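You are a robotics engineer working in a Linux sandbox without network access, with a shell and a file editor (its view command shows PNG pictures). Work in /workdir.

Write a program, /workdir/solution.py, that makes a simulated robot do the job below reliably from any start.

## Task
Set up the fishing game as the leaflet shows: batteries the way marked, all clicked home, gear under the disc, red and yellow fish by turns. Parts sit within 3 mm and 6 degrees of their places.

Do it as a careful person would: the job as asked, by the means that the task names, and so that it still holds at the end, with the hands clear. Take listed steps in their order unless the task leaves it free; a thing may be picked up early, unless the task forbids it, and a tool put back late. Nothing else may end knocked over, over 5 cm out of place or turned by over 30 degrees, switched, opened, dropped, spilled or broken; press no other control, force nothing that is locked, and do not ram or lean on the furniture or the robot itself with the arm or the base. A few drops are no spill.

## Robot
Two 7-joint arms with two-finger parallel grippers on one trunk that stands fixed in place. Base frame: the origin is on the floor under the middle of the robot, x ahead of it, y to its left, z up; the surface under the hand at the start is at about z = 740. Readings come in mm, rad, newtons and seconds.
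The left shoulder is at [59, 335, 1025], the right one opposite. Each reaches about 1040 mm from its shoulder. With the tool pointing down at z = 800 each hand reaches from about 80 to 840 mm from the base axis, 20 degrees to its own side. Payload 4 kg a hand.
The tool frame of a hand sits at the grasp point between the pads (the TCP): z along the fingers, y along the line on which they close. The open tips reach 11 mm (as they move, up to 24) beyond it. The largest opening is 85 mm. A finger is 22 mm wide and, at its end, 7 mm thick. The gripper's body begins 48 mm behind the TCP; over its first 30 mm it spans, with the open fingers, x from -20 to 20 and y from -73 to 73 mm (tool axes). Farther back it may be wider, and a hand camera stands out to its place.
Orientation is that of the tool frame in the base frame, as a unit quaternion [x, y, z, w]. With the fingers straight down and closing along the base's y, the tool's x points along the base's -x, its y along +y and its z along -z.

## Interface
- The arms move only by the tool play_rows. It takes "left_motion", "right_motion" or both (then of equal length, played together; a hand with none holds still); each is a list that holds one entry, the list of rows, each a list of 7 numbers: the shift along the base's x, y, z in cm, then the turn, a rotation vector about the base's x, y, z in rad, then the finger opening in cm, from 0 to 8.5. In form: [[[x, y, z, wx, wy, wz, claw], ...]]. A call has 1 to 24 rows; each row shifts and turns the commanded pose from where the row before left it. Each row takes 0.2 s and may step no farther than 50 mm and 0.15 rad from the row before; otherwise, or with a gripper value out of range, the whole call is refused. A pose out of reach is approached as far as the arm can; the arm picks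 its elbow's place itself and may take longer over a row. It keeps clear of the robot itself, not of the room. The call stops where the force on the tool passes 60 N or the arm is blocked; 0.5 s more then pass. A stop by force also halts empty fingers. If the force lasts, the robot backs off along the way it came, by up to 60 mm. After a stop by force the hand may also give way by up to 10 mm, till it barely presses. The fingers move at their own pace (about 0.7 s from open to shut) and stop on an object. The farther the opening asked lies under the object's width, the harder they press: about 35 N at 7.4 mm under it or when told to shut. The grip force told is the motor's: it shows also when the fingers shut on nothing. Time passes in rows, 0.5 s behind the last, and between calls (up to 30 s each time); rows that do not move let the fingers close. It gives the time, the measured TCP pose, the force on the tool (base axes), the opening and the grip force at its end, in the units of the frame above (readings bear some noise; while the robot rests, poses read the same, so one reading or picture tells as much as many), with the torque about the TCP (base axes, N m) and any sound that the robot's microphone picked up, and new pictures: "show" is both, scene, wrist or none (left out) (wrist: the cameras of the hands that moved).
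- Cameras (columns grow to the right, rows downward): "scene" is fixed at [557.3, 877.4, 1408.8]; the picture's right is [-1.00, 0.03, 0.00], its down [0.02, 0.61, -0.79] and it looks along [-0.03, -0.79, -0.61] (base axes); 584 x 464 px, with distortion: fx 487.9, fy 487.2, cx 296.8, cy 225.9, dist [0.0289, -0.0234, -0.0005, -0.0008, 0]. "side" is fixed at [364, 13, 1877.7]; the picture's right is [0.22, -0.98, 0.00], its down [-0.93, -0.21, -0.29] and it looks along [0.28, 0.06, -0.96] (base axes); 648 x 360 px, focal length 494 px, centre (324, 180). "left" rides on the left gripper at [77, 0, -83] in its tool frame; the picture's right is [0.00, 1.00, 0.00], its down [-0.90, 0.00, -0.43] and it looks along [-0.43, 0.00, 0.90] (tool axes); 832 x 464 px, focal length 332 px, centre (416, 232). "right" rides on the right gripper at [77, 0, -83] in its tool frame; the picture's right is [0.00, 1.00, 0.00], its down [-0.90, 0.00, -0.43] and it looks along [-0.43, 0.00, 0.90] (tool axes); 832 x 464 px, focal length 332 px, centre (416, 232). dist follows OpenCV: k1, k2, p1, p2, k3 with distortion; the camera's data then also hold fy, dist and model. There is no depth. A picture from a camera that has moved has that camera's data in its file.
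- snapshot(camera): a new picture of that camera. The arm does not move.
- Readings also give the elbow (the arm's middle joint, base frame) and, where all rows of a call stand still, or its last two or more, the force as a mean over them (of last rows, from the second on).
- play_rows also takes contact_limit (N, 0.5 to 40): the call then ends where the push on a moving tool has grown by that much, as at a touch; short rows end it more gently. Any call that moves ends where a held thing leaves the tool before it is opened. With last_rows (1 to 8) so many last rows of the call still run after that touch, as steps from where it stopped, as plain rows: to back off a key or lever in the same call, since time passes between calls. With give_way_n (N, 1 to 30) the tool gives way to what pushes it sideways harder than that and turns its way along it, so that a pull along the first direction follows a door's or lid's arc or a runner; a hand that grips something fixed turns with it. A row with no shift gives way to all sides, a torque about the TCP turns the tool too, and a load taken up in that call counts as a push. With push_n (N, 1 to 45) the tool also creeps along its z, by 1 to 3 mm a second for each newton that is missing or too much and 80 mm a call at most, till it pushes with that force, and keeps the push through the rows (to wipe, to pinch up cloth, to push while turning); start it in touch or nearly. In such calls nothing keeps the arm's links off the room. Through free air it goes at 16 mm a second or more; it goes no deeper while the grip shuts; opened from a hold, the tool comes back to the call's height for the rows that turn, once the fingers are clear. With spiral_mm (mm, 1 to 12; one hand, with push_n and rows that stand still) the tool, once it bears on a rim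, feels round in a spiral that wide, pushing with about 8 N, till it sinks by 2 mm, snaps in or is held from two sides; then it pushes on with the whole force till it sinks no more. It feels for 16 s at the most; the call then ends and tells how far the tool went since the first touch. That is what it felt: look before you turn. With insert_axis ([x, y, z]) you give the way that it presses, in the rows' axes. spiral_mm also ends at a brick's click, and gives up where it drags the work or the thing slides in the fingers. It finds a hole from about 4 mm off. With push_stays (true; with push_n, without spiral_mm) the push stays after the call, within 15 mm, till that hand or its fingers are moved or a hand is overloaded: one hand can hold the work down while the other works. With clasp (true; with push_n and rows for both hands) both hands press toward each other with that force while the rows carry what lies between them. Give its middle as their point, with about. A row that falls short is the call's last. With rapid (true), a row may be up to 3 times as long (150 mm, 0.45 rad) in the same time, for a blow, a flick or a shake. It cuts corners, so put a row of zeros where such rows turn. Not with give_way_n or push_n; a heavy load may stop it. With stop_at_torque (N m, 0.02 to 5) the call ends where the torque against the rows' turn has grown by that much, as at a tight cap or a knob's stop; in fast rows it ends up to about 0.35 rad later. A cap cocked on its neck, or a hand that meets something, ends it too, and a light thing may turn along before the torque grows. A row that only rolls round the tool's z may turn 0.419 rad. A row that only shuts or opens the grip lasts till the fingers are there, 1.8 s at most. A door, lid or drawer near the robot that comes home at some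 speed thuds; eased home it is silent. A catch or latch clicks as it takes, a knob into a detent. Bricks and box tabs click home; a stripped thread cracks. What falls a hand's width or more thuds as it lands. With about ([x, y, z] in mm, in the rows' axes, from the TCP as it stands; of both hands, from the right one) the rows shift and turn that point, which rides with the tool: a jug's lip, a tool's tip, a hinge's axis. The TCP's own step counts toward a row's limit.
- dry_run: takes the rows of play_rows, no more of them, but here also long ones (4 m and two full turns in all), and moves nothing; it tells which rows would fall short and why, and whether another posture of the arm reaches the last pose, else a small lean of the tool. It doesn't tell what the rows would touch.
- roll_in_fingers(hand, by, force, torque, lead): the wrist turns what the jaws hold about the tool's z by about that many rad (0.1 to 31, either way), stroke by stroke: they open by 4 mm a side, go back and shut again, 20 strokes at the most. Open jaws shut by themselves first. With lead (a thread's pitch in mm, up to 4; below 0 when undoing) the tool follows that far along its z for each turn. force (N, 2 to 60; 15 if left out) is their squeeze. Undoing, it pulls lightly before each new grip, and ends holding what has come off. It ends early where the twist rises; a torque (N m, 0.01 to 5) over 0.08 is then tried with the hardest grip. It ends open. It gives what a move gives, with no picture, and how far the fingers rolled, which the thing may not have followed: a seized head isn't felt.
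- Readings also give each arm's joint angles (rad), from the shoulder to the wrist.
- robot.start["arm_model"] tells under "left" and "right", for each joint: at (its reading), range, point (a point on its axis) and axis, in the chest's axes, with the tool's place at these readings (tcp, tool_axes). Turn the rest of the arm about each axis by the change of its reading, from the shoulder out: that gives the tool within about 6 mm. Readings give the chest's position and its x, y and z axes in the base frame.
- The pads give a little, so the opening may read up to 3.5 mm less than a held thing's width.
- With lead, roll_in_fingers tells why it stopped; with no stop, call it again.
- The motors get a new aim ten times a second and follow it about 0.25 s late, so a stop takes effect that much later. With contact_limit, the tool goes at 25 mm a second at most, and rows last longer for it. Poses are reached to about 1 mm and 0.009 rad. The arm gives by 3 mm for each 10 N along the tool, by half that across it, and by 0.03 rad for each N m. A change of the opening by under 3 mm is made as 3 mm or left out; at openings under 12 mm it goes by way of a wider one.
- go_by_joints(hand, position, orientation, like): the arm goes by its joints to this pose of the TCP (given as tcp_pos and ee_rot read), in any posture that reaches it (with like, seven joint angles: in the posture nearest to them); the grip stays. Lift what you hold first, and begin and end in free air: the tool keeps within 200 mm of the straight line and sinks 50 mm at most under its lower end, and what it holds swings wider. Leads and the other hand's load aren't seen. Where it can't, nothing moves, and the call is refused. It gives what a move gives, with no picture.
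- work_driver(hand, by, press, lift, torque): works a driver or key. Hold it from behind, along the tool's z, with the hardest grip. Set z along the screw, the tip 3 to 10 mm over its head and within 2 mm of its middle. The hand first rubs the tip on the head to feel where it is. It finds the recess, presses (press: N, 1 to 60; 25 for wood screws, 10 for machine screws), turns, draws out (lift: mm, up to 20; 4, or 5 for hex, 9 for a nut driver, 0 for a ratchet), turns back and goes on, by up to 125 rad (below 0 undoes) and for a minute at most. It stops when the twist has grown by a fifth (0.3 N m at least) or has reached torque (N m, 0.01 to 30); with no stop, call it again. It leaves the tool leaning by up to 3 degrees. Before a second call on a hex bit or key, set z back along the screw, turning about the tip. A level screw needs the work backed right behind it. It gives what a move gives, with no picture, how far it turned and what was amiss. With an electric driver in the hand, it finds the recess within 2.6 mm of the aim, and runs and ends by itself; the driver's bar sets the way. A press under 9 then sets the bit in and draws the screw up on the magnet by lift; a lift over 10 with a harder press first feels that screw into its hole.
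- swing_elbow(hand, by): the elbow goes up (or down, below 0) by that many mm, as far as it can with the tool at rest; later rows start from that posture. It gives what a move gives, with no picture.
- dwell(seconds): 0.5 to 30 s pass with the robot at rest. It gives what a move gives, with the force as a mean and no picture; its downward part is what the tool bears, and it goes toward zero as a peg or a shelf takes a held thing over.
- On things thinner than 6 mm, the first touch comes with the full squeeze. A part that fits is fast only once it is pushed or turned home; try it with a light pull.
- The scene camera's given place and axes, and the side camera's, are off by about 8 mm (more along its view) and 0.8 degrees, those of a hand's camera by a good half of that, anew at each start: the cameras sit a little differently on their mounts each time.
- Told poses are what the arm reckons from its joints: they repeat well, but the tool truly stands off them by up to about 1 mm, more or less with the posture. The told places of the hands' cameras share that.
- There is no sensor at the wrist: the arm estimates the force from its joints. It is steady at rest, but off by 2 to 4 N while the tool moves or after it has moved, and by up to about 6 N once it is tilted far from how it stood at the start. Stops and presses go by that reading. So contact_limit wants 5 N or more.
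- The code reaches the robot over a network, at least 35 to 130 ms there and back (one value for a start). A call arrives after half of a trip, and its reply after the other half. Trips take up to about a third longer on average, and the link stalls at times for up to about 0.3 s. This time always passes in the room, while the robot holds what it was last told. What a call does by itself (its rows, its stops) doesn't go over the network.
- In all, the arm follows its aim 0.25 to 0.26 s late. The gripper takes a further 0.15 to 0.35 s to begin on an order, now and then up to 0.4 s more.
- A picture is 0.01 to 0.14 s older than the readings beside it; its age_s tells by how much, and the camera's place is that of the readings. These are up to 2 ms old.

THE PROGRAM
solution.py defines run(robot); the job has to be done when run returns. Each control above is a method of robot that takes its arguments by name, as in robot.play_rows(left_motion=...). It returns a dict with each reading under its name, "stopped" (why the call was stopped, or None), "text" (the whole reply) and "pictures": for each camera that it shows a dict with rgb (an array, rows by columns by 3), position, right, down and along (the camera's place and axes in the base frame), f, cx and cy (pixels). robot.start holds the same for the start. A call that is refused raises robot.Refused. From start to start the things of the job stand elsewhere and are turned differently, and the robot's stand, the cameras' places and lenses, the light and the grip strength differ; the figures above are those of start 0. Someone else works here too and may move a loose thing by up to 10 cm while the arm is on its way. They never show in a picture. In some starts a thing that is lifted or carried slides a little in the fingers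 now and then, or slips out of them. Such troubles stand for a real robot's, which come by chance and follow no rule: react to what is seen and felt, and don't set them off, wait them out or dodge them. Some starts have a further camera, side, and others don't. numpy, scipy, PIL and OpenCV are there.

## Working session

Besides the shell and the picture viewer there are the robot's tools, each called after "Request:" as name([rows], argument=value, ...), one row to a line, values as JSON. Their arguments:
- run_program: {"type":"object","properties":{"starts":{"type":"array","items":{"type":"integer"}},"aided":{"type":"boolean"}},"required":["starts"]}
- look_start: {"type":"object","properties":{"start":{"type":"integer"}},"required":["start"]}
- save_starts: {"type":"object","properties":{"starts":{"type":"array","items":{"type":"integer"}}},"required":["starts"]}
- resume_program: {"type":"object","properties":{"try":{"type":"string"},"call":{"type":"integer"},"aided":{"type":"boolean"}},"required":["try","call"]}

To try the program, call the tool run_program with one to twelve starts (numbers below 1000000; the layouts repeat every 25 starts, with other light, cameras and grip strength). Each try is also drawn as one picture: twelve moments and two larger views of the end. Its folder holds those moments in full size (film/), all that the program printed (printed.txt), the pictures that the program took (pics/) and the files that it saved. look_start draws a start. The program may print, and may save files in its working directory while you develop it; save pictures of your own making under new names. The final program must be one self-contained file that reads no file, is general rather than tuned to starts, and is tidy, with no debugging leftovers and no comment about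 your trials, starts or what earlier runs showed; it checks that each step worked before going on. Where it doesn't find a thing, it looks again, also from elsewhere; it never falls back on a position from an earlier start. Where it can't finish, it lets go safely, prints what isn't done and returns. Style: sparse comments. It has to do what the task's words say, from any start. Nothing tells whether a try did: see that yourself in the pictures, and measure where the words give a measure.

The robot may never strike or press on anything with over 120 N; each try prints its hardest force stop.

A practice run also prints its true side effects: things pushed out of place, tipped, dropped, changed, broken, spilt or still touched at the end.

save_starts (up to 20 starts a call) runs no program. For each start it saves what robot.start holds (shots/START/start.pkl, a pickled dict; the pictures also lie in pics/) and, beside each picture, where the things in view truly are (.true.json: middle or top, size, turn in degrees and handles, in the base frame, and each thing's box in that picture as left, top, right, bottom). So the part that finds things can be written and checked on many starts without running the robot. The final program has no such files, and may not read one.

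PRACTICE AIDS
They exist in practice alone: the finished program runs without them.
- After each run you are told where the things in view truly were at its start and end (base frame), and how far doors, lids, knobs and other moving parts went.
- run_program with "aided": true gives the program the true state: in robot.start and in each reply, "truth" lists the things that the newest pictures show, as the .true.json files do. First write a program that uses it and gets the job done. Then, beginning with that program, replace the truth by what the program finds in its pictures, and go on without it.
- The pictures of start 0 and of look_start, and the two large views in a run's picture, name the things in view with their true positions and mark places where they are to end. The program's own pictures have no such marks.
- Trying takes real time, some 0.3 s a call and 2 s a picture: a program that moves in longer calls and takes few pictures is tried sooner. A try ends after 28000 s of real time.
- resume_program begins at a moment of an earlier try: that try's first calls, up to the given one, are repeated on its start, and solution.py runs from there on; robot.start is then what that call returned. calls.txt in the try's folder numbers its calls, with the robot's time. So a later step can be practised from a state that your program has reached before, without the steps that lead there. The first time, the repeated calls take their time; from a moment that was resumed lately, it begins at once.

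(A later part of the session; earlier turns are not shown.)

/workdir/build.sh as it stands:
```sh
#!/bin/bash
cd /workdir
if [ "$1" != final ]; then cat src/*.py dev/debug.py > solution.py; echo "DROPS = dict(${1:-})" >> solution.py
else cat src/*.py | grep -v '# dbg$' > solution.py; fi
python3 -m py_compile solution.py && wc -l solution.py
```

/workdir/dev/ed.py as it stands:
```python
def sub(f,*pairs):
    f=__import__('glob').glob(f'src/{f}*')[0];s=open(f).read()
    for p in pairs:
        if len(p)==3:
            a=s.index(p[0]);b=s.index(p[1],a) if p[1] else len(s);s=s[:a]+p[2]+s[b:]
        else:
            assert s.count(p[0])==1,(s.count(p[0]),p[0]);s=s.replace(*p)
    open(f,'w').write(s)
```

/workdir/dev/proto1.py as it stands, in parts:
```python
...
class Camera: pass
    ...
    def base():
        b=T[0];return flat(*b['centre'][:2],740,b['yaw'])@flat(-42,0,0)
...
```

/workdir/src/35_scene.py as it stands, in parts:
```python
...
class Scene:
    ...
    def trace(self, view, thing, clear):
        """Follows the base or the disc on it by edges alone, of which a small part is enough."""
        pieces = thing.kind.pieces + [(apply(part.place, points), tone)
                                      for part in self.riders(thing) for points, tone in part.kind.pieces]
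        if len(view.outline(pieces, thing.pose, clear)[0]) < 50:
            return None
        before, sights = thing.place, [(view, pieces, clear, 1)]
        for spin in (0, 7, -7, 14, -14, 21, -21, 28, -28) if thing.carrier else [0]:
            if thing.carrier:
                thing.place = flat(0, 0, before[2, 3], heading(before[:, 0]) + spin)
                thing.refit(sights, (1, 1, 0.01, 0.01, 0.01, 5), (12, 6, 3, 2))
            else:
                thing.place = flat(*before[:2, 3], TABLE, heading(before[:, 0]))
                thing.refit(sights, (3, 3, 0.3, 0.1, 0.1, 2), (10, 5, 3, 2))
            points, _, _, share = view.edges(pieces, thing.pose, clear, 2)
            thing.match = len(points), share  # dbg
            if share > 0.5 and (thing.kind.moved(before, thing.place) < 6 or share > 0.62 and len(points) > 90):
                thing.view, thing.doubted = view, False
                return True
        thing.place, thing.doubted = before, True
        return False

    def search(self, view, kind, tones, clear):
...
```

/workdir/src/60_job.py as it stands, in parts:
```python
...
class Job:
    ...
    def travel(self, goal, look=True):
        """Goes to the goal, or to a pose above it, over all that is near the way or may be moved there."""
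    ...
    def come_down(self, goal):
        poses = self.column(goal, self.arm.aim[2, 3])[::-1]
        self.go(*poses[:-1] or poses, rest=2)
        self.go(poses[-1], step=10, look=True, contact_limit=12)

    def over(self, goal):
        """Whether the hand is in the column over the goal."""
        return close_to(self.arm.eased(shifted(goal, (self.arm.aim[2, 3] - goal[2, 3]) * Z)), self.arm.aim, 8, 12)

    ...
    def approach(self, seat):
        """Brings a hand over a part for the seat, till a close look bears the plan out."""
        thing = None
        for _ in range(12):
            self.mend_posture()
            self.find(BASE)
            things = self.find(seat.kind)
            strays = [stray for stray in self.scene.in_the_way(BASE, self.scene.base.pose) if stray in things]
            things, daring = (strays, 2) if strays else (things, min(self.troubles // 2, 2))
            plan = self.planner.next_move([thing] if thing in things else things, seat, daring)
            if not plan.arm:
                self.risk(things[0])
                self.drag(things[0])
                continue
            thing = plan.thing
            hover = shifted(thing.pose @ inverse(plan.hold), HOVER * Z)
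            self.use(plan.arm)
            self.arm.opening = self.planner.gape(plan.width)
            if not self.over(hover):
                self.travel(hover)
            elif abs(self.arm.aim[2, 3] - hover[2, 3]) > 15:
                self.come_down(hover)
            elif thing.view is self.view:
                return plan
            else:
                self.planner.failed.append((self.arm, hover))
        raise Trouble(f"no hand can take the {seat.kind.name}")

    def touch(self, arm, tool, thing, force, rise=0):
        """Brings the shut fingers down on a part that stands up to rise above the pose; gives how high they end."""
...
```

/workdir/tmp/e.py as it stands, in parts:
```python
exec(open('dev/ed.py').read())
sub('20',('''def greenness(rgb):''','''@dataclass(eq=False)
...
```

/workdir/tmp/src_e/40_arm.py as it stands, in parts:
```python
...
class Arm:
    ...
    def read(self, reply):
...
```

```bash
cd /workdir && cat src/10_geometry.py src/20_parts.py
```

```text
"""Sets up the fishing game. Lengths are in mm and angles in degrees; poses are 4 x 4 matrices."""
from collections import namedtuple
from contextlib import suppress
from copy import copy
from dataclasses import dataclass, field
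from functools import lru_cache
from itertools import chain, product

import cv2
import numpy as np
from scipy.ndimage import maximum_filter1d
from scipy.spatial import ConvexHull
from scipy.spatial.transform import Rotation

TABLE = 740.0
X, Y, Z = np.eye(3)


# ---------------------------------------------------------------- geometry

def frame(position=(0, 0, 0), axes=np.eye(3)):
    pose = np.zeros(axes.shape[:-2] + (4, 4))
    pose[..., :3, :3], pose[..., :3, 3], pose[..., 3, 3] = axes, position, 1
    return pose


def turn(vector):
    return Rotation.from_rotvec(np.radians(vector)).as_matrix()


def turn_of(axes):
    return np.degrees(Rotation.from_matrix(axes).as_rotvec())


def turn_between(a, b):
    trace = (a[..., :3, :3] * b[..., :3, :3]).sum((-1, -2))
    return np.degrees(np.arccos(np.clip((trace - 1) / 2, -1, 1)))


def flat(x, y, z, yaw=0.0):
    return frame((x, y, z), turn(Z * yaw))


def inverse(pose):
    return np.linalg.inv(pose)


def apply(pose, points):
    return np.asarray(points, float) @ pose[:3, :3].T + pose[:3, 3]


def shifted(pose, by):
    return frame(pose[..., :3, 3] + by, pose[..., :3, :3])


def turned_about(pose, vector, point):
    axes = turn(vector)
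    return frame(point - axes @ point, axes) @ pose


def norm(vector):
    return np.linalg.norm(vector, axis=-1)


def unit(vector):
    return vector / (norm(vector)[..., None] + 1e-12)


def wrap(angle, period=360):
    return (angle + period / 2) % period - period / 2


def heading(vector):
    return np.degrees(np.arctan2(vector[..., 1], vector[..., 0]))


def angle_between(a, b):
    return np.degrees(np.arccos(np.clip((unit(a) * unit(b)).sum(-1), -1, 1)))


def angle_about(a, b, axis):
    return np.degrees(np.arctan2((np.cross(a, b) * axis).sum(-1), (a * b).sum(-1)))


def swing(a, b):
    """The shortest turn vector that takes direction a to direction b."""
    return unit(np.cross(a, b) + 1e-9 * X) * angle_between(a, b)


def polar(radius, angle):
    return radius * np.array([np.cos(np.radians(angle)), np.sin(np.radians(angle))])


def pointing_down(position, yaw):
    """A tool pose whose camera looks toward the heading yaw."""
    return frame(position, turn(Z * yaw) @ np.diag([-1.0, 1, -1]))


def nudged(pose, change, point):
    """The pose turned about a point and shifted; change holds the shift, then the turn."""
    return shifted(turned_about(pose, change[3:], point), change[:3])


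def first(pair):
    return pair[0]


def spaced(start, end, step):
    return np.linspace(start, end, int(np.ceil(np.max(np.abs(np.subtract(end, start))) / step)) + 1)


def circle(radius, z, at=(0, 0), step=2):
    angles = np.linspace(0, 360, int(2 * np.pi * radius / step) + 8, endpoint=False)
    return np.c_[at + polar(radius, angles).T, np.full(len(angles), z)]


def lathe(profile, at=(0, 0), step=2):
    """Points on the surface that a profile of (radius, z) pairs sweeps about the z axis."""
    return np.vstack([circle(*ring, at, step) for a, b in zip(profile, profile[1:])
                      for ring in spaced(a, b, step)])


def box(x0, x1, y0, y1, z0, z1, step=2):
    """Points on the faces of a box."""
    grid = np.stack(np.meshgrid(spaced(x0, x1, step), spaced(y0, y1, step), spaced(z0, z1, step)), -1)
    grid = grid.reshape(-1, 3)
    return grid[((grid == [x0, y0, z0]) | (grid == [x1, y1, z1])).any(1)]


# ---------------------------------------------------------------- shapes

WOOD, PALE, BLACK, RED, PINK, YELLOW, GREEN, TEAL, BLUE, HOLE, ANY = (1 << bit for bit in range(11))
UPRIGHT, ON_SIDE, ON_EDGE, UPSIDE_DOWN = (turn(v) for v in (0 * X, 90 * Y, -90 * X, 180 * X))


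def paleness(rgb):
    return rgb.min(-1) / (rgb.max(-1) + 1e-3)


def greyness(rgb):
    return np.clip(paleness(rgb), 0.66, 0.8) * 5


def darkness(rgb):
    return -np.log(rgb.mean(-1) + 0.03)


@dataclass(eq=False)
class Kind:
    """Convex pieces with their tones, in the order in which they cover each other from above.

    Patches are pieces that show without a sharp outline. Marks are points at which a cue is
    high; they tell the turn about z where the outline does not. Grips are (point, closing
    directions or None for any across z, width, how far the tips reach past the point, cost).
    """
    name: str
    count: int
    tone: int
    pieces: list
    rests: tuple = (UPRIGHT,)
    round: bool = True
    period: float = 360
    patches: tuple = ()
    marks: np.ndarray = None
    cue: object = darkness
    grips: tuple = ()

    def __post_init__(self):
        self.skin = np.vstack([points for points, _ in [*self.pieces, *self.patches]])
        self.pieces, self.patches = ([(corners(points), tone) for points, tone in group]
                                     for group in (self.pieces, self.patches))
        self.hull = corners(self.skin)
        self.middle = (self.hull.min(0) + self.hull.max(0)) / 2 * (Z if self.round else 1)
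        self.radius = norm(self.hull - self.middle).max()
        self.spins = wrap(np.arange(0, self.period, 1.5 if self.round else 180), self.period)

    def moved(self, start, end):
        return norm(apply(end, self.hull) - apply(start, self.hull)).max()

    def righting(self, axes):
        """The smallest turn that brings these axes to one of the rests."""
        ups = [turn(Z * yaw) @ rest[2] for rest in self.rests
               for yaw in ([heading(axes[2]) - heading(rest[2])] if self.round else [0, 180])]
        return min((swing(axes @ up, Z) for up in ups), key=norm)

    def resting(self, axes, place, floor):
        """The pose with these axes whose middle is over the place and whose foot is on the floor."""
        x, y = place[:2] - (axes @ self.middle)[:2]
        return frame((x, y, floor - (self.hull @ axes[2]).min()), axes)


def corners(points):
    return points[ConvexHull(points if np.ptp(points[:, 2]) else points[:, :2]).vertices]


def fish(colour, tone, sheen):
    body = lathe([(0, 0), (10.5, 0), (11.1, 4), (11.7, 10), (12, 18),
                  (12, 26), (10.7, 33), (8.5, 38), (7, 40), (0, 40)])
    eyes = [(*polar(11.6, angle + aside), 30.5) for angle in (-125, -55) for aside in range(-15, 16, 5)]
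    return Kind(f"{colour} fish", 3, tone, [(body, tone | sheen), (circle(6.6, 39.9), HOLE)], (UPRIGHT, turn(88 * Y)),
                marks=np.array(eyes), cue=paleness,
                grips=[((0, 0, 24), None, 24, 6, 0), ((0, 0, 20), [Z, -Z], 40, 5, 4)])


SOCKETS = [(146, 64), (146, -64)]
TUBES = [(-28, 51), (28, 51)]
POCKETS = [polar(54, angle) for angle in range(0, 360, 60)]
PLATE = lathe([(0, 8.5), (75, 8.5), (75, 27), (17, 27)])
PLATE[(norm(PLATE[:, None, :2] - POCKETS).min(1) < 13.5) & (PLATE[:, 2] > 12), 2] = 12
REEL = lathe([(0, 2.5), (9, 2.5), (9, 10.5), (0, 10.5)]) @ turn(90 * X).T + 75 * Z
BASE = Kind("base", 1, BLUE, [
    (np.vstack([box(80.3, 171.7, -79.7, 79.7, 14, 19), box(81.2, 170.8, -78.8, 78.8, 20, 20)]), BLUE),
    (lathe([(81.9, 14), (81.9, 46), (80.3, 48), (77, 48)]), BLUE),
    (box(97, 167, -35, 35, 20, 20), ANY),
    *[(box(x, x + 4.3, -31.5, 31.5, 20, 44), ANY) for x in (102, 157.7)],
    *[(box(102, 162, y - 1.5, y + 1.5, 20, 36), ANY) for y in (-30, 0, 30)],
    *[(lathe([(10.9, 20), (10.9, 50), (7, 50)], at), BLUE) for at in SOCKETS],
    (lathe([(11, 20), (11, 32), (5, 32)]), ANY), (circle(11, 32), PALE),
    (lathe([(5, 32), (5, 70), (3.2, 73), (0, 73)]), ANY), (box(55, 61, -3, 3, 20, 31), ANY)],
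    round=False, patches=[(box(-98, 182, -95, 95, 0, 14, 3), WOOD), (lathe([(0, 20), (77, 20)]), BLUE),
                          (box(106, 158, -28, 28, 20, 20), PALE)])
HOLDER = Kind("holder", 1, WOOD, [
    (box(-45, 45, -70, 70, 0, 10), WOOD), *[(lathe([(10, 10), (10, 40), (8, 40)], at), ANY) for at in TUBES]],
    round=False)
LEAFLET = Kind("leaflet", 1, PALE, [(box(0, 300, -212, 212, 0, 2) @ turn(-55 * Y).T, ANY)], round=False)
BATTERY = Kind("battery", 2, RED, [
    (lathe([(0, -24), (12.8, -24), (12.8, 9)]), BLACK), (lathe([(12.8, 9), (12.8, 24), (0, 24)]), RED | PINK)],
    (ON_SIDE, UPRIGHT, UPSIDE_DOWN), grips=[((0, 0, 0), None, 25.6, 4, 0), ((0, 0, 1), [Z, -Z], 50, 6, 3)])
COVER = Kind("cover", 1, YELLOW, [
    (box(-32.8, 32.8, -35, 35, 0, 23), YELLOW | WOOD), (box(-32.8, 32.8, -35, 35, 21, 23), YELLOW),
    (box(-15.5, 15.5, -7, 7, 23, 36), YELLOW)],
    (UPRIGHT, ON_SIDE, ON_EDGE, UPSIDE_DOWN), round=False, period=180,
    grips=[((0, 0, 30), [Y, -Y], 14, 4.5, 0), ((0, 0, 14), [X, -X], 65.6, 8, 2), ((0, 0, 14), [Y, -Y], 70, 8, 2)])
GEAR = Kind("gear", 1, PALE, [
    (lathe([(0, 0), (13.5, 0), (13.5, 11), (0, 11)]), ANY), (circle(12.9, 11), PALE),
    (box(-3.25, 3.25, -3.25, 3.25, 11, 11), HOLE)],
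    period=90, marks=box(-2.8, 2.8, -2.8, 2.8, 11, 11, 1), grips=[((0, 0, 7), None, 26.7, 4, 0)])
DISC = Kind("disc", 1, TEAL, [
    (PLATE, TEAL), *[(circle(13, 27, at), HOLE) for at in POCKETS],
    (lathe([(17, 27), (17, 41), (0, 41)]), TEAL), (circle(5.3, 41), HOLE)],
    period=60, marks=np.vstack([circle(11, 27, at, 8) for at in POCKETS]), grips=[((0, 0, 35), None, 34, 5.5, 0)],
    patches=[(lathe([(75, 0), (75, 8.5)]), GREEN)])
CAP = Kind("hub cap", 1, PINK, [
    (lathe([(0, 0), (14.8, 0), (14.8, 12.5), (7, 15)]), PINK), (lathe([(6.4, 15), (6.4, 17.5), (0, 18)]), YELLOW)],
    (UPRIGHT, ON_SIDE, UPSIDE_DOWN), grips=[((0, 0, 7), None, 29.7, 4, 0), ((0, 0, 11), None, 29.7, 4, 2)])
ROD = Kind("rod", 2, GREEN, [
    (lathe([(0, 0), (5.9, 0), (5.9, 62), (3.35, 66)]), GREEN), (lathe([(3.35, 66), (2.3, 140), (0, 140)]), GREEN),
    (REEL, ANY), (lathe([(3.5, 98), (3.5, 109)], (5, 0)), ANY)],
    (UPRIGHT, ON_EDGE), marks=REEL[::5], cue=greyness,
    grips=[((0, 0, 128), None, 5.4, 14, 0), ((0, 0, 46), None, 11.8, 4, 1.5), ((0, 0, 40), None, 11.8, 2.3, 4),
           ((0, 0, 12), None, 11.8, 4, 4), ((0, 0, 128), None, 5, 3.5, 4)])
RED_FISH, YELLOW_FISH = fish("red", RED, PINK), fish("yellow", YELLOW, GREEN)
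FLOORS = [BASE, DISC, HOLDER, COVER]
KINDS = [DISC, HOLDER, COVER, BATTERY, CAP, RED_FISH, YELLOW_FISH, ROD, GEAR]


def tip_reach(width):
    return np.sqrt(57.15 ** 2 - (width / 2 - 5.3) ** 2) - 32.7


def both_sides(pieces):
    return [points * (1, side, 1) for points in pieces for side in (1, -1)]


def pads(width):
    y, z = width / 2, tip_reach(width)
    return both_sides([np.vstack([box(-11, 11, y, y + 6.1, z - 37.5, z - 3.5, 4),
                                  box(-8.2, 8.2, y, y + 6.1, z, z, 3)])])


@lru_cache(200)
def fingers(width):
    y, z = width / 2, tip_reach(width)
    link = np.vstack([box(-14, 14, y + 14, y + 24, z - 50, z - 48, 7), box(-14, 14, 30, 73, -75, -75, 10)])
    return pads(width) + both_sides([box(-8, 8, y + 5, y + 13, z - 42, z - 7, 4),
                                     box(-12, 12, y, y + 15, z - 70, z - 37, 6), link])


@lru_cache(200)
def hand_hull(width):
    return corners(np.vstack([*fingers(width), WRIST]))


PALM = box(-22, 22, -40, 40, -100, -50, 10)
WRIST = np.vstack([box(-20, 20, -70, 70, -100, -48, 10), box(65, 100, -20, 20, -115, -77, 10),
                   box(-62, -37, -18, 18, -122, -78, 10), box(35, 80, -46, 46, -185, -120, 10),
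                   lathe([(38, -85), (38, -135), (46, -140), (46, -355)], step=14)])
```

```bash
cd /workdir && export OMP_NUM_THREADS=1 && sed "s/if R.i%40==0: print(R.i,rss()-(r1-r0),end='; ',flush=True)/if R.i%40==0: import gc;O=gc.get_objects();V=[o for o in O if isinstance(o,sol.View)];Q=[o for o in O if isinstance(o,sol.Relief)];print(R.i,rss()-(r1-r0),len(V),sum(v.rgb.nbytes+v.tones.nbytes+v.clear.nbytes+len(v.depth)*96512 for v in V)\/\/10**6,V[0].rgb.dtype,V[0].tones.dtype,len(Q),sum(len(q.maps)*2.3 for q in Q));del O,V,Q/" dev/replay.py > tmp/replay2.py && python tmp/replay2.py tmp/final_023.py 023_start400
```

```text
import 89 logs 70
40 258 12 89 float32 uint16 5 11.5
80 283 16 119 float32 uint16 7 20.7
120 324 22 164 float32 uint16 5 11.5
160 360 24 179 float32 uint16 7 20.7
200 356 27 201 float32 uint16 7 20.7
240 395 29 216 float32 uint16 5 11.5
280 383 25 187 float32 uint16 7 20.7

replayed 317 317 peak 406 cpu 63
```

```bash
cd /workdir && export OMP_NUM_THREADS=1 && python - <<'E'
exec(open('dev/ed.py').read())
sub('35',("""        thing.place, thing.doubted = before, True
        return False
""","""        thing.place = before
        if share > 0.62 and not thing.carrier:
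            return None
        thing.doubted = True
        return False
"""))
sub('60',("""            if not self.over(hover):
                self.travel(hover)
            elif abs(self.arm.aim[2, 3] - hover[2, 3]) > 15:
                self.come_down(hover)
            elif thing.view is self.view:
                return plan
            else:
                self.planner.failed.append((self.arm, hover))
""","""            if not self.over(hover):
                self.travel(hover)
                if self.scene.base.doubted:
                    self.planner.failed.append((self.arm, hover))
            elif abs(self.arm.aim[2, 3] - hover[2, 3]) > 15:
                self.come_down(hover)
            elif thing.view is self.view:
                return plan
            else:
                self.planner.failed.append((self.arm, hover))
"""))
E
./build.sh "{'*':0.4,'rod':0.7,'disc':0.2}"
(for i in $(seq 1 80); do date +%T; free -m | sed -n 2p; ps -eo rss,cmd --sort=-rss | head -4 | cut -c1-100; sleep 30; done > tmp/mon.txt 2>&1 &) ; nproc; cat /sys/fs/cgroup/memory.max /sys/fs/cgroup/memory.events 2>/dev/null
```

```text
2107 solution.py
1
```

Request:
run_program(starts=[418,502,504,506,507,509,511,516], aided=true)

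```text
start 418: the program ran to its end; ended at 1459 s after 538 calls; force stops 0; side effects: none; picture: runs/024_start418/film.png
truly, at the start (base frame, mm): fishing game base middle [588.0, -71.0, 776.0], turned -83.0 degrees; drive gear middle [378.0, -277.0, 745.0], turned 112.0 degrees; pond disc middle [596.0, 204.0, 760.0], turned -82.0 degrees; red toy fish middle [731.0, 54.0, 760.0], turned 17.0 degrees; yellow toy fish middle [729.0, 121.0, 760.0], turned -61.0 degrees; red toy fish middle [764.0, 237.0, 760.0], turned -153.0 degrees; yellow toy fish middle [441.0, 312.0, 760.0], turned 39.0 degrees; red toy fish middle [710.0, 347.0, 760.0], turned -101.0 degrees; yellow toy fish middle [649.0, 385.0, 760.0], turned 48.0 degrees; toy fishing rod middle [709.0, -289.0, 820.0], turned -76.0 degrees; toy fishing rod middle [722.0, -343.0, 820.0], turned -76.0 degrees; round battery middle [806.0, -355.0, 753.0], turned 71.0 degrees; round battery middle [779.0, -189.0, 753.0], turned 157.0 degrees; battery cover middle [651.0, -517.0, 758.0], turned -152.0 degrees; hub cap middle [782.0, -72.0, 749.0], turned 4.0 degrees; parts holder middle [666.0, -328.0, 760.0], turned -76.0 degrees
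truly, at the end (base frame, mm): fishing game base middle [588.0, -71.0, 776.0], turned -83.0 degrees; drive gear middle [591.0, -87.0, 765.0], turned 94.0 degrees; pond disc middle [584.0, -30.0, 783.0], turned 158.0 degrees; red toy fish middle [533.0, -9.0, 795.0], turned -72.0 degrees; yellow toy fish middle [541.0, -64.0, 795.0], turned -82.0 degrees; red toy fish middle [626.0, 4.0, 795.0], turned -83.0 degrees; yellow toy fish middle [634.0, -49.0, 795.0], turned -79.0 degrees; red toy fish middle [591.0, -83.0, 795.0], turned -81.0 degrees; yellow toy fish middle [576.0, 24.0, 795.0], turned -82.0 degrees; toy fishing rod middle [535.0, -183.0, 830.0], turned -76.0 degrees; toy fishing rod middle [663.0, -169.0, 830.0], turned -26.0 degrees; round battery middle [585.0, -163.0, 773.0], turned -83.0 degrees; round battery middle [614.0, -159.0, 773.0], turned -83.0 degrees; battery cover middle [599.0, -161.0, 786.0], turned -83.0 degrees; hub cap middle [583.0, -30.0, 814.0], turned 32.0 degrees; parts holder middle [665.0, -329.0, 760.0], turned -76.0 degrees
Trying again: the battery has slipped out of the fingers.
Trying again: the cover has slipped out of the fingers.
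Trying again: the disc has slipped out of the fingers.
Trying again: the fingers did not close on the disc.
Trying again: the hub cap has slipped out of the fingers.
Trying again: the red fish has slipped out of the fingers.
The red fish does not sit in its place.
Trying again: the red fish has slipped out of the fingers.
The red fish does not sit in its place.
Trying again: the yellow fish has slipped out of the fingers.
Trying again: the rod has slipped out of the fingers.
Trying again: the rod has slipped out of the fingers.

start 502: the program ran to its end; ended at 983 s after 401 calls; force stops 0; side effects: none; picture: runs/024_start502/film.png
truly, at the start (base frame, mm): fishing game base middle [528.0, -94.0, 776.0], turned -90.0 degrees; drive gear middle [699.0, -411.0, 745.0], turned 161.0 degrees; pond disc middle [574.0, 152.0, 760.0], turned 88.0 degrees; red toy fish middle [782.0, -181.0, 760.0], turned -39.0 degrees; yellow toy fish middle [830.0, 141.0, 760.0], turned -78.0 degrees; red toy fish middle [722.0, 60.0, 760.0], turned -51.0 degrees; yellow toy fish middle [483.0, 265.0, 760.0], turned 7.0 degrees; red toy fish middle [575.0, 350.0, 760.0], turned -119.0 degrees; yellow toy fish middle [747.0, 139.0, 760.0], turned -58.0 degrees; toy fishing rod middle [682.0, -274.0, 820.0], turned -89.0 degrees; toy fishing rod middle [683.0, -330.0, 820.0], turned -89.0 degrees; round battery middle [629.0, -462.0, 753.0], turned 162.0 degrees; round battery middle [692.0, -199.0, 753.0], turned 60.0 degrees; battery cover middle [342.0, -305.0, 758.0], turned -89.0 degrees; hub cap middle [484.0, -320.0, 749.0], turned -177.0 degrees; parts holder middle [631.0, -304.0, 760.0], turned -89.0 degrees
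truly, at the end (base frame, mm): fishing game base middle [528.0, -94.0, 776.0], turned -90.0 degrees; drive gear middle [527.0, -110.0, 765.0], turned 177.0 degrees; pond disc middle [528.0, -52.0, 783.0], turned 89.0 degrees; red toy fish middle [575.0, -25.0, 795.0], turned -87.0 degrees; yellow toy fish middle [481.0, -77.0, 795.0], turned -93.0 degrees; red toy fish middle [526.0, -106.0, 795.0], turned -95.0 degrees; yellow toy fish middle [574.0, -81.0, 795.0], turned -81.0 degrees; red toy fish middle [482.0, -24.0, 795.0], turned -91.0 degrees; yellow toy fish middle [528.0, 1.0, 795.0], turned -82.0 degrees; toy fishing rod middle [589.0, -197.0, 830.0], turned -94.0 degrees; toy fishing rod middle [461.0, -199.0, 830.0], turned -65.0 degrees; round battery middle [543.0, -184.0, 773.0], turned -90.0 degrees; round battery middle [513.0, -184.0, 773.0], turned -89.0 degrees; battery cover middle [528.0, -184.0, 786.0], turned -90.0 degrees; hub cap middle [528.0, -52.0, 814.0], turned -176.0 degrees; parts holder middle [631.0, -304.0, 760.0], turned -89.0 degrees
Trying again: the battery has slipped out of the fingers.
Trying again: the red fish has slipped out of the fingers.
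Trying again: the yellow fish has slipped out of the fingers.
Trying again: the yellow fish has slipped out of the fingers.
Trying again: the rod has slipped out of the fingers.

start 504: the program ran to its end; ended at 2028 s after 713 calls; force stops 0; side effects: none; picture: runs/024_start504/film.png
truly, at the start (base frame, mm): fishing game base middle [503.0, -81.0, 776.0], turned 7.0 degrees; drive gear middle [645.0, -386.0, 745.0], turned -136.0 degrees; pond disc middle [463.0, 170.0, 760.0], turned -100.0 degrees; red toy fish middle [792.0, -44.0, 760.0], turned -91.0 degrees; yellow toy fish middle [715.0, 79.0, 760.0], turned -21.0 degrees; red toy fish middle [651.0, 269.0, 760.0], turned 109.0 degrees; yellow toy fish middle [458.0, 310.0, 760.0], turned -170.0 degrees; red toy fish middle [705.0, 295.0, 760.0], turned -85.0 degrees; yellow toy fish middle [656.0, 390.0, 760.0], turned 119.0 degrees; toy fishing rod middle [640.0, -246.0, 820.0], turned -90.0 degrees; toy fishing rod middle [640.0, -302.0, 820.0], turned -90.0 degrees; round battery middle [465.0, -269.0, 753.0], turned -74.0 degrees; round battery middle [614.0, -482.0, 753.0], turned -16.0 degrees; battery cover middle [536.0, -518.0, 758.0], turned -1.0 degrees; hub cap middle [706.0, -340.0, 749.0], turned -92.0 degrees; parts holder middle [589.0, -274.0, 760.0], turned -90.0 degrees
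truly, at the end (base frame, mm): fishing game base middle [503.0, -81.0, 776.0], turned 7.0 degrees; pond disc middle [461.0, -85.0, 783.0], turned -112.0 degrees; red toy fish middle [441.0, -134.0, 795.0], turned -9.0 degrees; yellow toy fish middle [494.0, -128.0, 795.0], turned 11.0 degrees; red toy fish middle [514.0, -77.0, 795.0], turned 6.0 degrees; yellow toy fish middle [408.0, -94.0, 795.0], turned 6.0 degrees; red toy fish middle [428.0, -43.0, 795.0], turned 9.0 degrees; yellow toy fish middle [481.0, -35.0, 795.0], turned 6.0 degrees; toy fishing rod middle [598.0, -7.0, 830.0], turned -3.0 degrees; toy fishing rod middle [611.0, -134.0, 830.0], turned -47.0 degrees; round battery middle [594.0, -85.0, 773.0], turned 7.0 degrees; battery cover middle [592.0, -70.0, 786.0], turned 7.0 degrees; hub cap middle [461.0, -85.0, 815.0], turned -92.0 degrees; parts holder middle [594.0, -272.0, 760.0], turned -90.0 degrees; machine lid middle [555.0, 865.0, 756.0], turned -90.0 degrees
Trying again: the cover has slipped out of the fingers.
Trying again: the fingers did not close on the rod.
Trying again: the fingers met something above the cover.
Trying again: the cover is not between the fingers.
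Trying again: the cover is not between the fingers.
Trying again: no hand can take the cover.
Trying again: the gear has slipped out of the fingers.
The gear does not sit in its place.
Trying again: the red fish has slipped out of the fingers.
Trying again: the red fish has slipped out of the fingers.
Trying again: the red fish has slipped out of the fingers.
Trying again: the rod has slipped out of the fingers.
Trying again: the rod has slipped out of the fingers.

start 506: the program ran to its end; ended at 998 s after 386 calls; force stops 0; side effects: none; picture: runs/024_start506/film.png
truly, at the start (base frame, mm): fishing game base middle [541.0, 12.0, 776.0], turned 171.0 degrees; drive gear middle [696.0, -363.0, 745.0], turned -2.0 degrees; pond disc middle [585.0, 305.0, 760.0], turned -73.0 degrees; red toy fish middle [759.0, 191.0, 760.0], turned -107.0 degrees; yellow toy fish middle [722.0, 261.0, 760.0], turned 98.0 degrees; red toy fish middle [828.0, 269.0, 760.0], turned 112.0 degrees; yellow toy fish middle [328.0, 280.0, 760.0], turned -65.0 degrees; red toy fish middle [580.0, 485.0, 760.0], turned 174.0 degrees; yellow toy fish middle [723.0, 395.0, 760.0], turned -55.0 degrees; toy fishing rod middle [579.0, -211.0, 820.0], turned -117.0 degrees; toy fishing rod middle [553.0, -261.0, 820.0], turned -117.0 degrees; round battery middle [818.0, -300.0, 753.0], turned 168.0 degrees; round battery middle [751.0, -382.0, 753.0], turned -99.0 degrees; battery cover middle [713.0, -236.0, 758.0], turned 180.0 degrees; hub cap middle [609.0, -334.0, 749.0], turned 63.0 degrees; parts holder middle [520.0, -213.0, 760.0], turned -117.0 degrees
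truly, at the end (base frame, mm): fishing game base middle [541.0, 12.0, 776.0], turned 171.0 degrees; drive gear middle [526.0, 15.0, 765.0], turned 80.0 degrees; pond disc middle [583.0, 5.0, 783.0], turned -69.0 degrees; red toy fish middle [617.0, 47.0, 795.0], turned -93.0 degrees; yellow toy fish middle [549.0, -37.0, 795.0], turned 171.0 degrees; red toy fish middle [603.0, -46.0, 795.0], turned 170.0 degrees; yellow toy fish middle [565.0, 55.0, 795.0], turned 165.0 degrees; red toy fish middle [530.0, 13.0, 795.0], turned -140.0 degrees; yellow toy fish middle [637.0, -4.0, 795.0], turned 169.0 degrees; toy fishing rod middle [447.0, 93.0, 830.0], turned -88.0 degrees; toy fishing rod middle [428.0, -32.0, 830.0], turned 179.0 degrees; round battery middle [455.0, 42.0, 773.0], turned 170.0 degrees; round battery middle [450.0, 12.0, 773.0], turned 170.0 degrees; battery cover middle [453.0, 27.0, 786.0], turned 171.0 degrees; hub cap middle [583.0, 5.0, 814.0], turned 86.0 degrees; parts holder middle [520.0, -213.0, 760.0], turned -117.0 degrees
Trying again: the cover has slipped out of the fingers.
Trying again: the gear has slipped out of the fingers.
Trying again: the disc is not between the fingers.
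Trying again: the red fish has slipped out of the fingers.
Trying again: the rod has slipped out of the fingers.
Trying again: the rod has slipped out of the fingers.
The rod does not sit in its place.

start 507: the program ran to its end; ended at 1387 s after 471 calls; force stops 0; side effects: fg cell1 is still touched; picture: runs/024_start507/film.png
truly, at the start (base frame, mm): fishing game base middle [632.0, 19.0, 776.0], turned 90.0 degrees; drive gear middle [541.0, -331.0, 745.0], turned 147.0 degrees; pond disc middle [498.0, 322.0, 760.0], turned -103.0 degrees; red toy fish middle [753.0, 235.0, 760.0], turned 51.0 degrees; yellow toy fish middle [675.0, 190.0, 760.0], turned 93.0 degrees; red toy fish middle [771.0, 387.0, 760.0], turned 57.0 degrees; yellow toy fish middle [530.0, 502.0, 760.0], turned -172.0 degrees; red toy fish middle [576.0, 525.0, 760.0], turned 96.0 degrees; yellow toy fish middle [571.0, 458.0, 760.0], turned 93.0 degrees; toy fishing rod middle [695.0, -203.0, 820.0], turned -111.0 degrees; toy fishing rod middle [675.0, -255.0, 820.0], turned -111.0 degrees; round battery middle [488.0, 28.0, 753.0], turned 159.0 degrees; round battery middle [639.0, -398.0, 753.0], turned 53.0 degrees; battery cover middle [429.0, -69.0, 758.0], turned -50.0 degrees; hub cap middle [460.0, -167.0, 749.0], turned 113.0 degrees; parts holder middle [637.0, -210.0, 760.0], turned -111.0 degrees
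truly, at the end (base frame, mm): fishing game base middle [632.0, 19.0, 776.0], turned 90.0 degrees; drive gear middle [632.0, 36.0, 765.0], turned -179.0 degrees; pond disc middle [632.0, -23.0, 783.0], turned -86.0 degrees; red toy fish middle [588.0, -53.0, 795.0], turned 92.0 degrees; yellow toy fish middle [585.0, 1.0, 795.0], turned 91.0 degrees; red toy fish middle [681.0, -47.0, 795.0], turned 90.0 degrees; yellow toy fish middle [677.0, 8.0, 795.0], turned 129.0 degrees; red toy fish middle [629.0, 31.0, 795.0], turned 91.0 degrees; yellow toy fish middle [635.0, -77.0, 795.0], turned 89.0 degrees; toy fishing rod middle [570.0, 122.0, 830.0], turned 80.0 degrees; toy fishing rod middle [695.0, 126.0, 830.0], turned -171.0 degrees; round battery middle [101.0, -38.0, 165.0], turned 175.0 degrees; round battery middle [617.0, 109.0, 773.0], turned 91.0 degrees; battery cover middle [632.0, 109.0, 786.0], turned -90.0 degrees; hub cap middle [632.0, -23.0, 814.0], turned 129.0 degrees; parts holder middle [637.0, -210.0, 760.0], turned -111.0 degrees
Trying again: the battery has slipped out of the fingers.
Trying again: the battery has slipped out of the fingers.
The battery does not sit in its place.
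Trying again: the right arm stopped short.
Trying again: the cover has slipped out of the fingers.
Trying again: the gear has slipped out of the fingers.
The gear does not sit in its place.
Trying again: the rod has slipped out of the fingers.
Trying again: the rod has slipped out of the fingers.
Stopped: gave up. Not fitted: battery.

start 509: the program ran to its end; ended at 892 s after 344 calls; force stops 0; side effects: none; picture: runs/024_start509/film.png
truly, at the start (base frame, mm): fishing game base middle [526.0, -37.0, 776.0], turned -13.0 degrees; drive gear middle [744.0, -287.0, 745.0], turned -142.0 degrees; pond disc middle [545.0, 223.0, 760.0], turned -19.0 degrees; red toy fish middle [819.0, 134.0, 760.0], turned 35.0 degrees; yellow toy fish middle [679.0, 211.0, 760.0], turned -60.0 degrees; red toy fish middle [739.0, 221.0, 760.0], turned 76.0 degrees; yellow toy fish middle [679.0, 342.0, 760.0], turned 35.0 degrees; red toy fish middle [535.0, 511.0, 760.0], turned -165.0 degrees; yellow toy fish middle [797.0, 493.0, 760.0], turned -164.0 degrees; toy fishing rod middle [654.0, -238.0, 820.0], turned -99.0 degrees; toy fishing rod middle [645.0, -293.0, 820.0], turned -99.0 degrees; round battery middle [401.0, -221.0, 753.0], turned 121.0 degrees; round battery middle [748.0, -177.0, 753.0], turned 33.0 degrees; battery cover middle [540.0, -380.0, 758.0], turned -10.0 degrees; hub cap middle [812.0, -13.0, 749.0], turned 173.0 degrees; parts holder middle [599.0, -257.0, 760.0], turned -99.0 degrees
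truly, at the end (base frame, mm): fishing game base middle [526.0, -37.0, 776.0], turned -13.0 degrees; drive gear middle [542.0, -41.0, 765.0], turned -103.0 degrees; pond disc middle [486.0, -27.0, 783.0], turned -14.0 degrees; red toy fish middle [449.0, -66.0, 795.0], turned -11.0 degrees; yellow toy fish middle [523.0, 11.0, 795.0], turned -13.0 degrees; red toy fish middle [537.0, -40.0, 795.0], turned -15.0 degrees; yellow toy fish middle [433.0, -14.0, 795.0], turned -14.0 degrees; red toy fish middle [472.0, 24.0, 795.0], turned 1.0 degrees; yellow toy fish middle [499.0, -79.0, 795.0], turned -16.0 degrees; toy fishing rod middle [642.0, -1.0, 830.0], turned -3.0 degrees; toy fishing rod middle [612.0, -126.0, 830.0], turned -15.0 degrees; round battery middle [617.0, -43.0, 773.0], turned -13.0 degrees; round battery middle [611.0, -72.0, 773.0], turned -13.0 degrees; battery cover middle [614.0, -58.0, 786.0], turned -13.0 degrees; hub cap middle [485.0, -28.0, 815.0], turned 126.0 degrees; parts holder middle [598.0, -257.0, 760.0], turned -100.0 degrees
Trying again: the hub cap has slipped out of the fingers.
Trying again: the red fish has slipped out of the fingers.
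Trying again: the yellow fish has slipped out of the fingers.
Trying again: the rod has slipped out of the fingers.
Trying again: the rod has slipped out of the fingers.
The rod does not sit in its place.

start 511: the program ran to its end; ended at 1850 s after 622 calls; force stops 0; side effects: none; picture: runs/024_start511/film.png
truly, at the start (base frame, mm): fishing game base middle [594.0, -54.0, 776.0], turned 18.0 degrees; drive gear middle [500.0, -327.0, 745.0], turned 139.0 degrees; pond disc middle [539.0, 192.0, 760.0], turned -89.0 degrees; red toy fish middle [700.0, 119.0, 760.0], turned 143.0 degrees; yellow toy fish middle [688.0, 223.0, 760.0], turned 108.0 degrees; red toy fish middle [676.0, 335.0, 760.0], turned 44.0 degrees; yellow toy fish middle [479.0, 321.0, 760.0], turned 152.0 degrees; red toy fish middle [602.0, 384.0, 760.0], turned -68.0 degrees; yellow toy fish middle [750.0, 339.0, 760.0], turned -99.0 degrees; toy fishing rod middle [669.0, -244.0, 820.0], turned -91.0 degrees; toy fishing rod middle [668.0, -300.0, 820.0], turned -91.0 degrees; round battery middle [442.0, -243.0, 753.0], turned -172.0 degrees; round battery middle [708.0, -363.0, 753.0], turned -106.0 degrees; battery cover middle [530.0, -418.0, 758.0], turned 71.0 degrees; hub cap middle [646.0, -429.0, 749.0], turned 30.0 degrees; parts holder middle [617.0, -271.0, 760.0], turned -91.0 degrees
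truly, at the end (base frame, mm): fishing game base middle [594.0, -54.0, 776.0], turned 18.0 degrees; drive gear middle [609.0, -50.0, 765.0], turned 107.0 degrees; pond disc middle [554.0, -67.0, 783.0], turned -103.0 degrees; red toy fish middle [606.0, -50.0, 795.0], turned 15.0 degrees; yellow toy fish middle [567.0, -15.0, 795.0], turned 18.0 degrees; red toy fish middle [542.0, -120.0, 795.0], turned 17.0 degrees; yellow toy fish middle [594.0, -103.0, 795.0], turned 21.0 degrees; red toy fish middle [514.0, -31.0, 795.0], turned 21.0 degrees; yellow toy fish middle [503.0, -84.0, 795.0], turned 16.0 degrees; toy fishing rod middle [712.0, -80.0, 830.0], turned -169.0 degrees; toy fishing rod middle [673.0, 36.0, 830.0], turned 14.0 degrees; round battery middle [684.0, -40.0, 773.0], turned 19.0 degrees; round battery middle [675.0, -12.0, 773.0], turned 17.0 degrees; battery cover middle [679.0, -26.0, 786.0], turned 18.0 degrees; hub cap middle [554.0, -68.0, 814.0], turned 37.0 degrees; parts holder middle [617.0, -271.0, 760.0], turned -91.0 degrees
Trying again: the battery has slipped out of the fingers.
Trying again: the gear has slipped out of the fingers.
Trying again: the fingers did not close on the gear.
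Trying again: the gear cannot be lined up as it is held.
Trying again: the red fish has slipped out of the fingers.
Trying again: the yellow fish has slipped out of the fingers.
Trying again: the yellow fish has slipped out of the fingers.
Trying again: the rod has slipped out of the fingers.

start 516: the program ran to its end; ended at 1771 s after 696 calls; force stops 0; side effects: none; picture: runs/024_start516/film.png
truly, at the start (base frame, mm): fishing game base middle [551.0, -116.0, 776.0], turned 3.0 degrees; drive gear middle [587.0, -520.0, 745.0], turned -152.0 degrees; pond disc middle [515.0, 245.0, 760.0], turned -116.0 degrees; red toy fish middle [720.0, 85.0, 760.0], turned -109.0 degrees; yellow toy fish middle [667.0, 222.0, 760.0], turned -16.0 degrees; red toy fish middle [772.0, 195.0, 760.0], turned 76.0 degrees; yellow toy fish middle [515.0, 395.0, 760.0], turned -79.0 degrees; red toy fish middle [670.0, 314.0, 760.0], turned 60.0 degrees; yellow toy fish middle [597.0, 431.0, 760.0], turned 1.0 degrees; toy fishing rod middle [647.0, -257.0, 820.0], turned -90.0 degrees; toy fishing rod middle [647.0, -313.0, 820.0], turned -90.0 degrees; round battery middle [802.0, -162.0, 753.0], turned 142.0 degrees; round battery middle [790.0, -353.0, 753.0], turned 66.0 degrees; battery cover middle [421.0, -348.0, 758.0], turned 12.0 degrees; hub cap middle [433.0, -269.0, 749.0], turned 147.0 degrees; parts holder middle [595.0, -285.0, 760.0], turned -90.0 degrees
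truly, at the end (base frame, mm): fishing game base middle [551.0, -116.0, 776.0], turned 3.0 degrees; pond disc middle [509.0, -118.0, 783.0], turned -116.0 degrees; red toy fish middle [486.0, -166.0, 795.0], turned -5.0 degrees; yellow toy fish middle [540.0, -163.0, 795.0], turned 5.0 degrees; red toy fish middle [479.0, -74.0, 795.0], turned 6.0 degrees; yellow toy fish middle [533.0, -71.0, 795.0], turned 1.0 degrees; red toy fish middle [563.0, -115.0, 795.0], turned 3.0 degrees; yellow toy fish middle [456.0, -121.0, 795.0], turned 6.0 degrees; toy fishing rod middle [657.0, -175.0, 830.0], turned -46.0 degrees; toy fishing rod middle [652.0, -49.0, 830.0], turned 16.0 degrees; round battery middle [642.0, -126.0, 773.0], turned 4.0 degrees; round battery middle [640.0, -96.0, 773.0], turned 4.0 degrees; battery cover middle [641.0, -111.0, 786.0], turned -176.0 degrees; hub cap middle [509.0, -119.0, 814.0], turned 152.0 degrees; parts holder middle [595.0, -285.0, 760.0], turned -90.0 degrees; machine lid middle [555.0, 865.0, 756.0], turned -90.0 degrees
Trying again: the battery has slipped out of the fingers.
Trying again: the cover has slipped out of the fingers.
Trying again: the fingers did not close on the cover.
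Trying again: the fingers did not close on the cover.
Trying again: the fingers did not close on the cover.
Trying again: the fingers did not close on the cover.
Trying again: the gear has slipped out of the fingers.
Trying again: the red fish has slipped out of the fingers.
Trying again: the yellow fish has slipped out of the fingers.
Trying again: the yellow fish has slipped out of the fingers.
Trying again: the yellow fish has slipped out of the fingers.
Trying again: the yellow fish has slipped out of the fingers.
Trying again: the rod has slipped out of the fingers.
The rod does not sit in its place.
Trying again: the rod has slipped out of the fingers.
```

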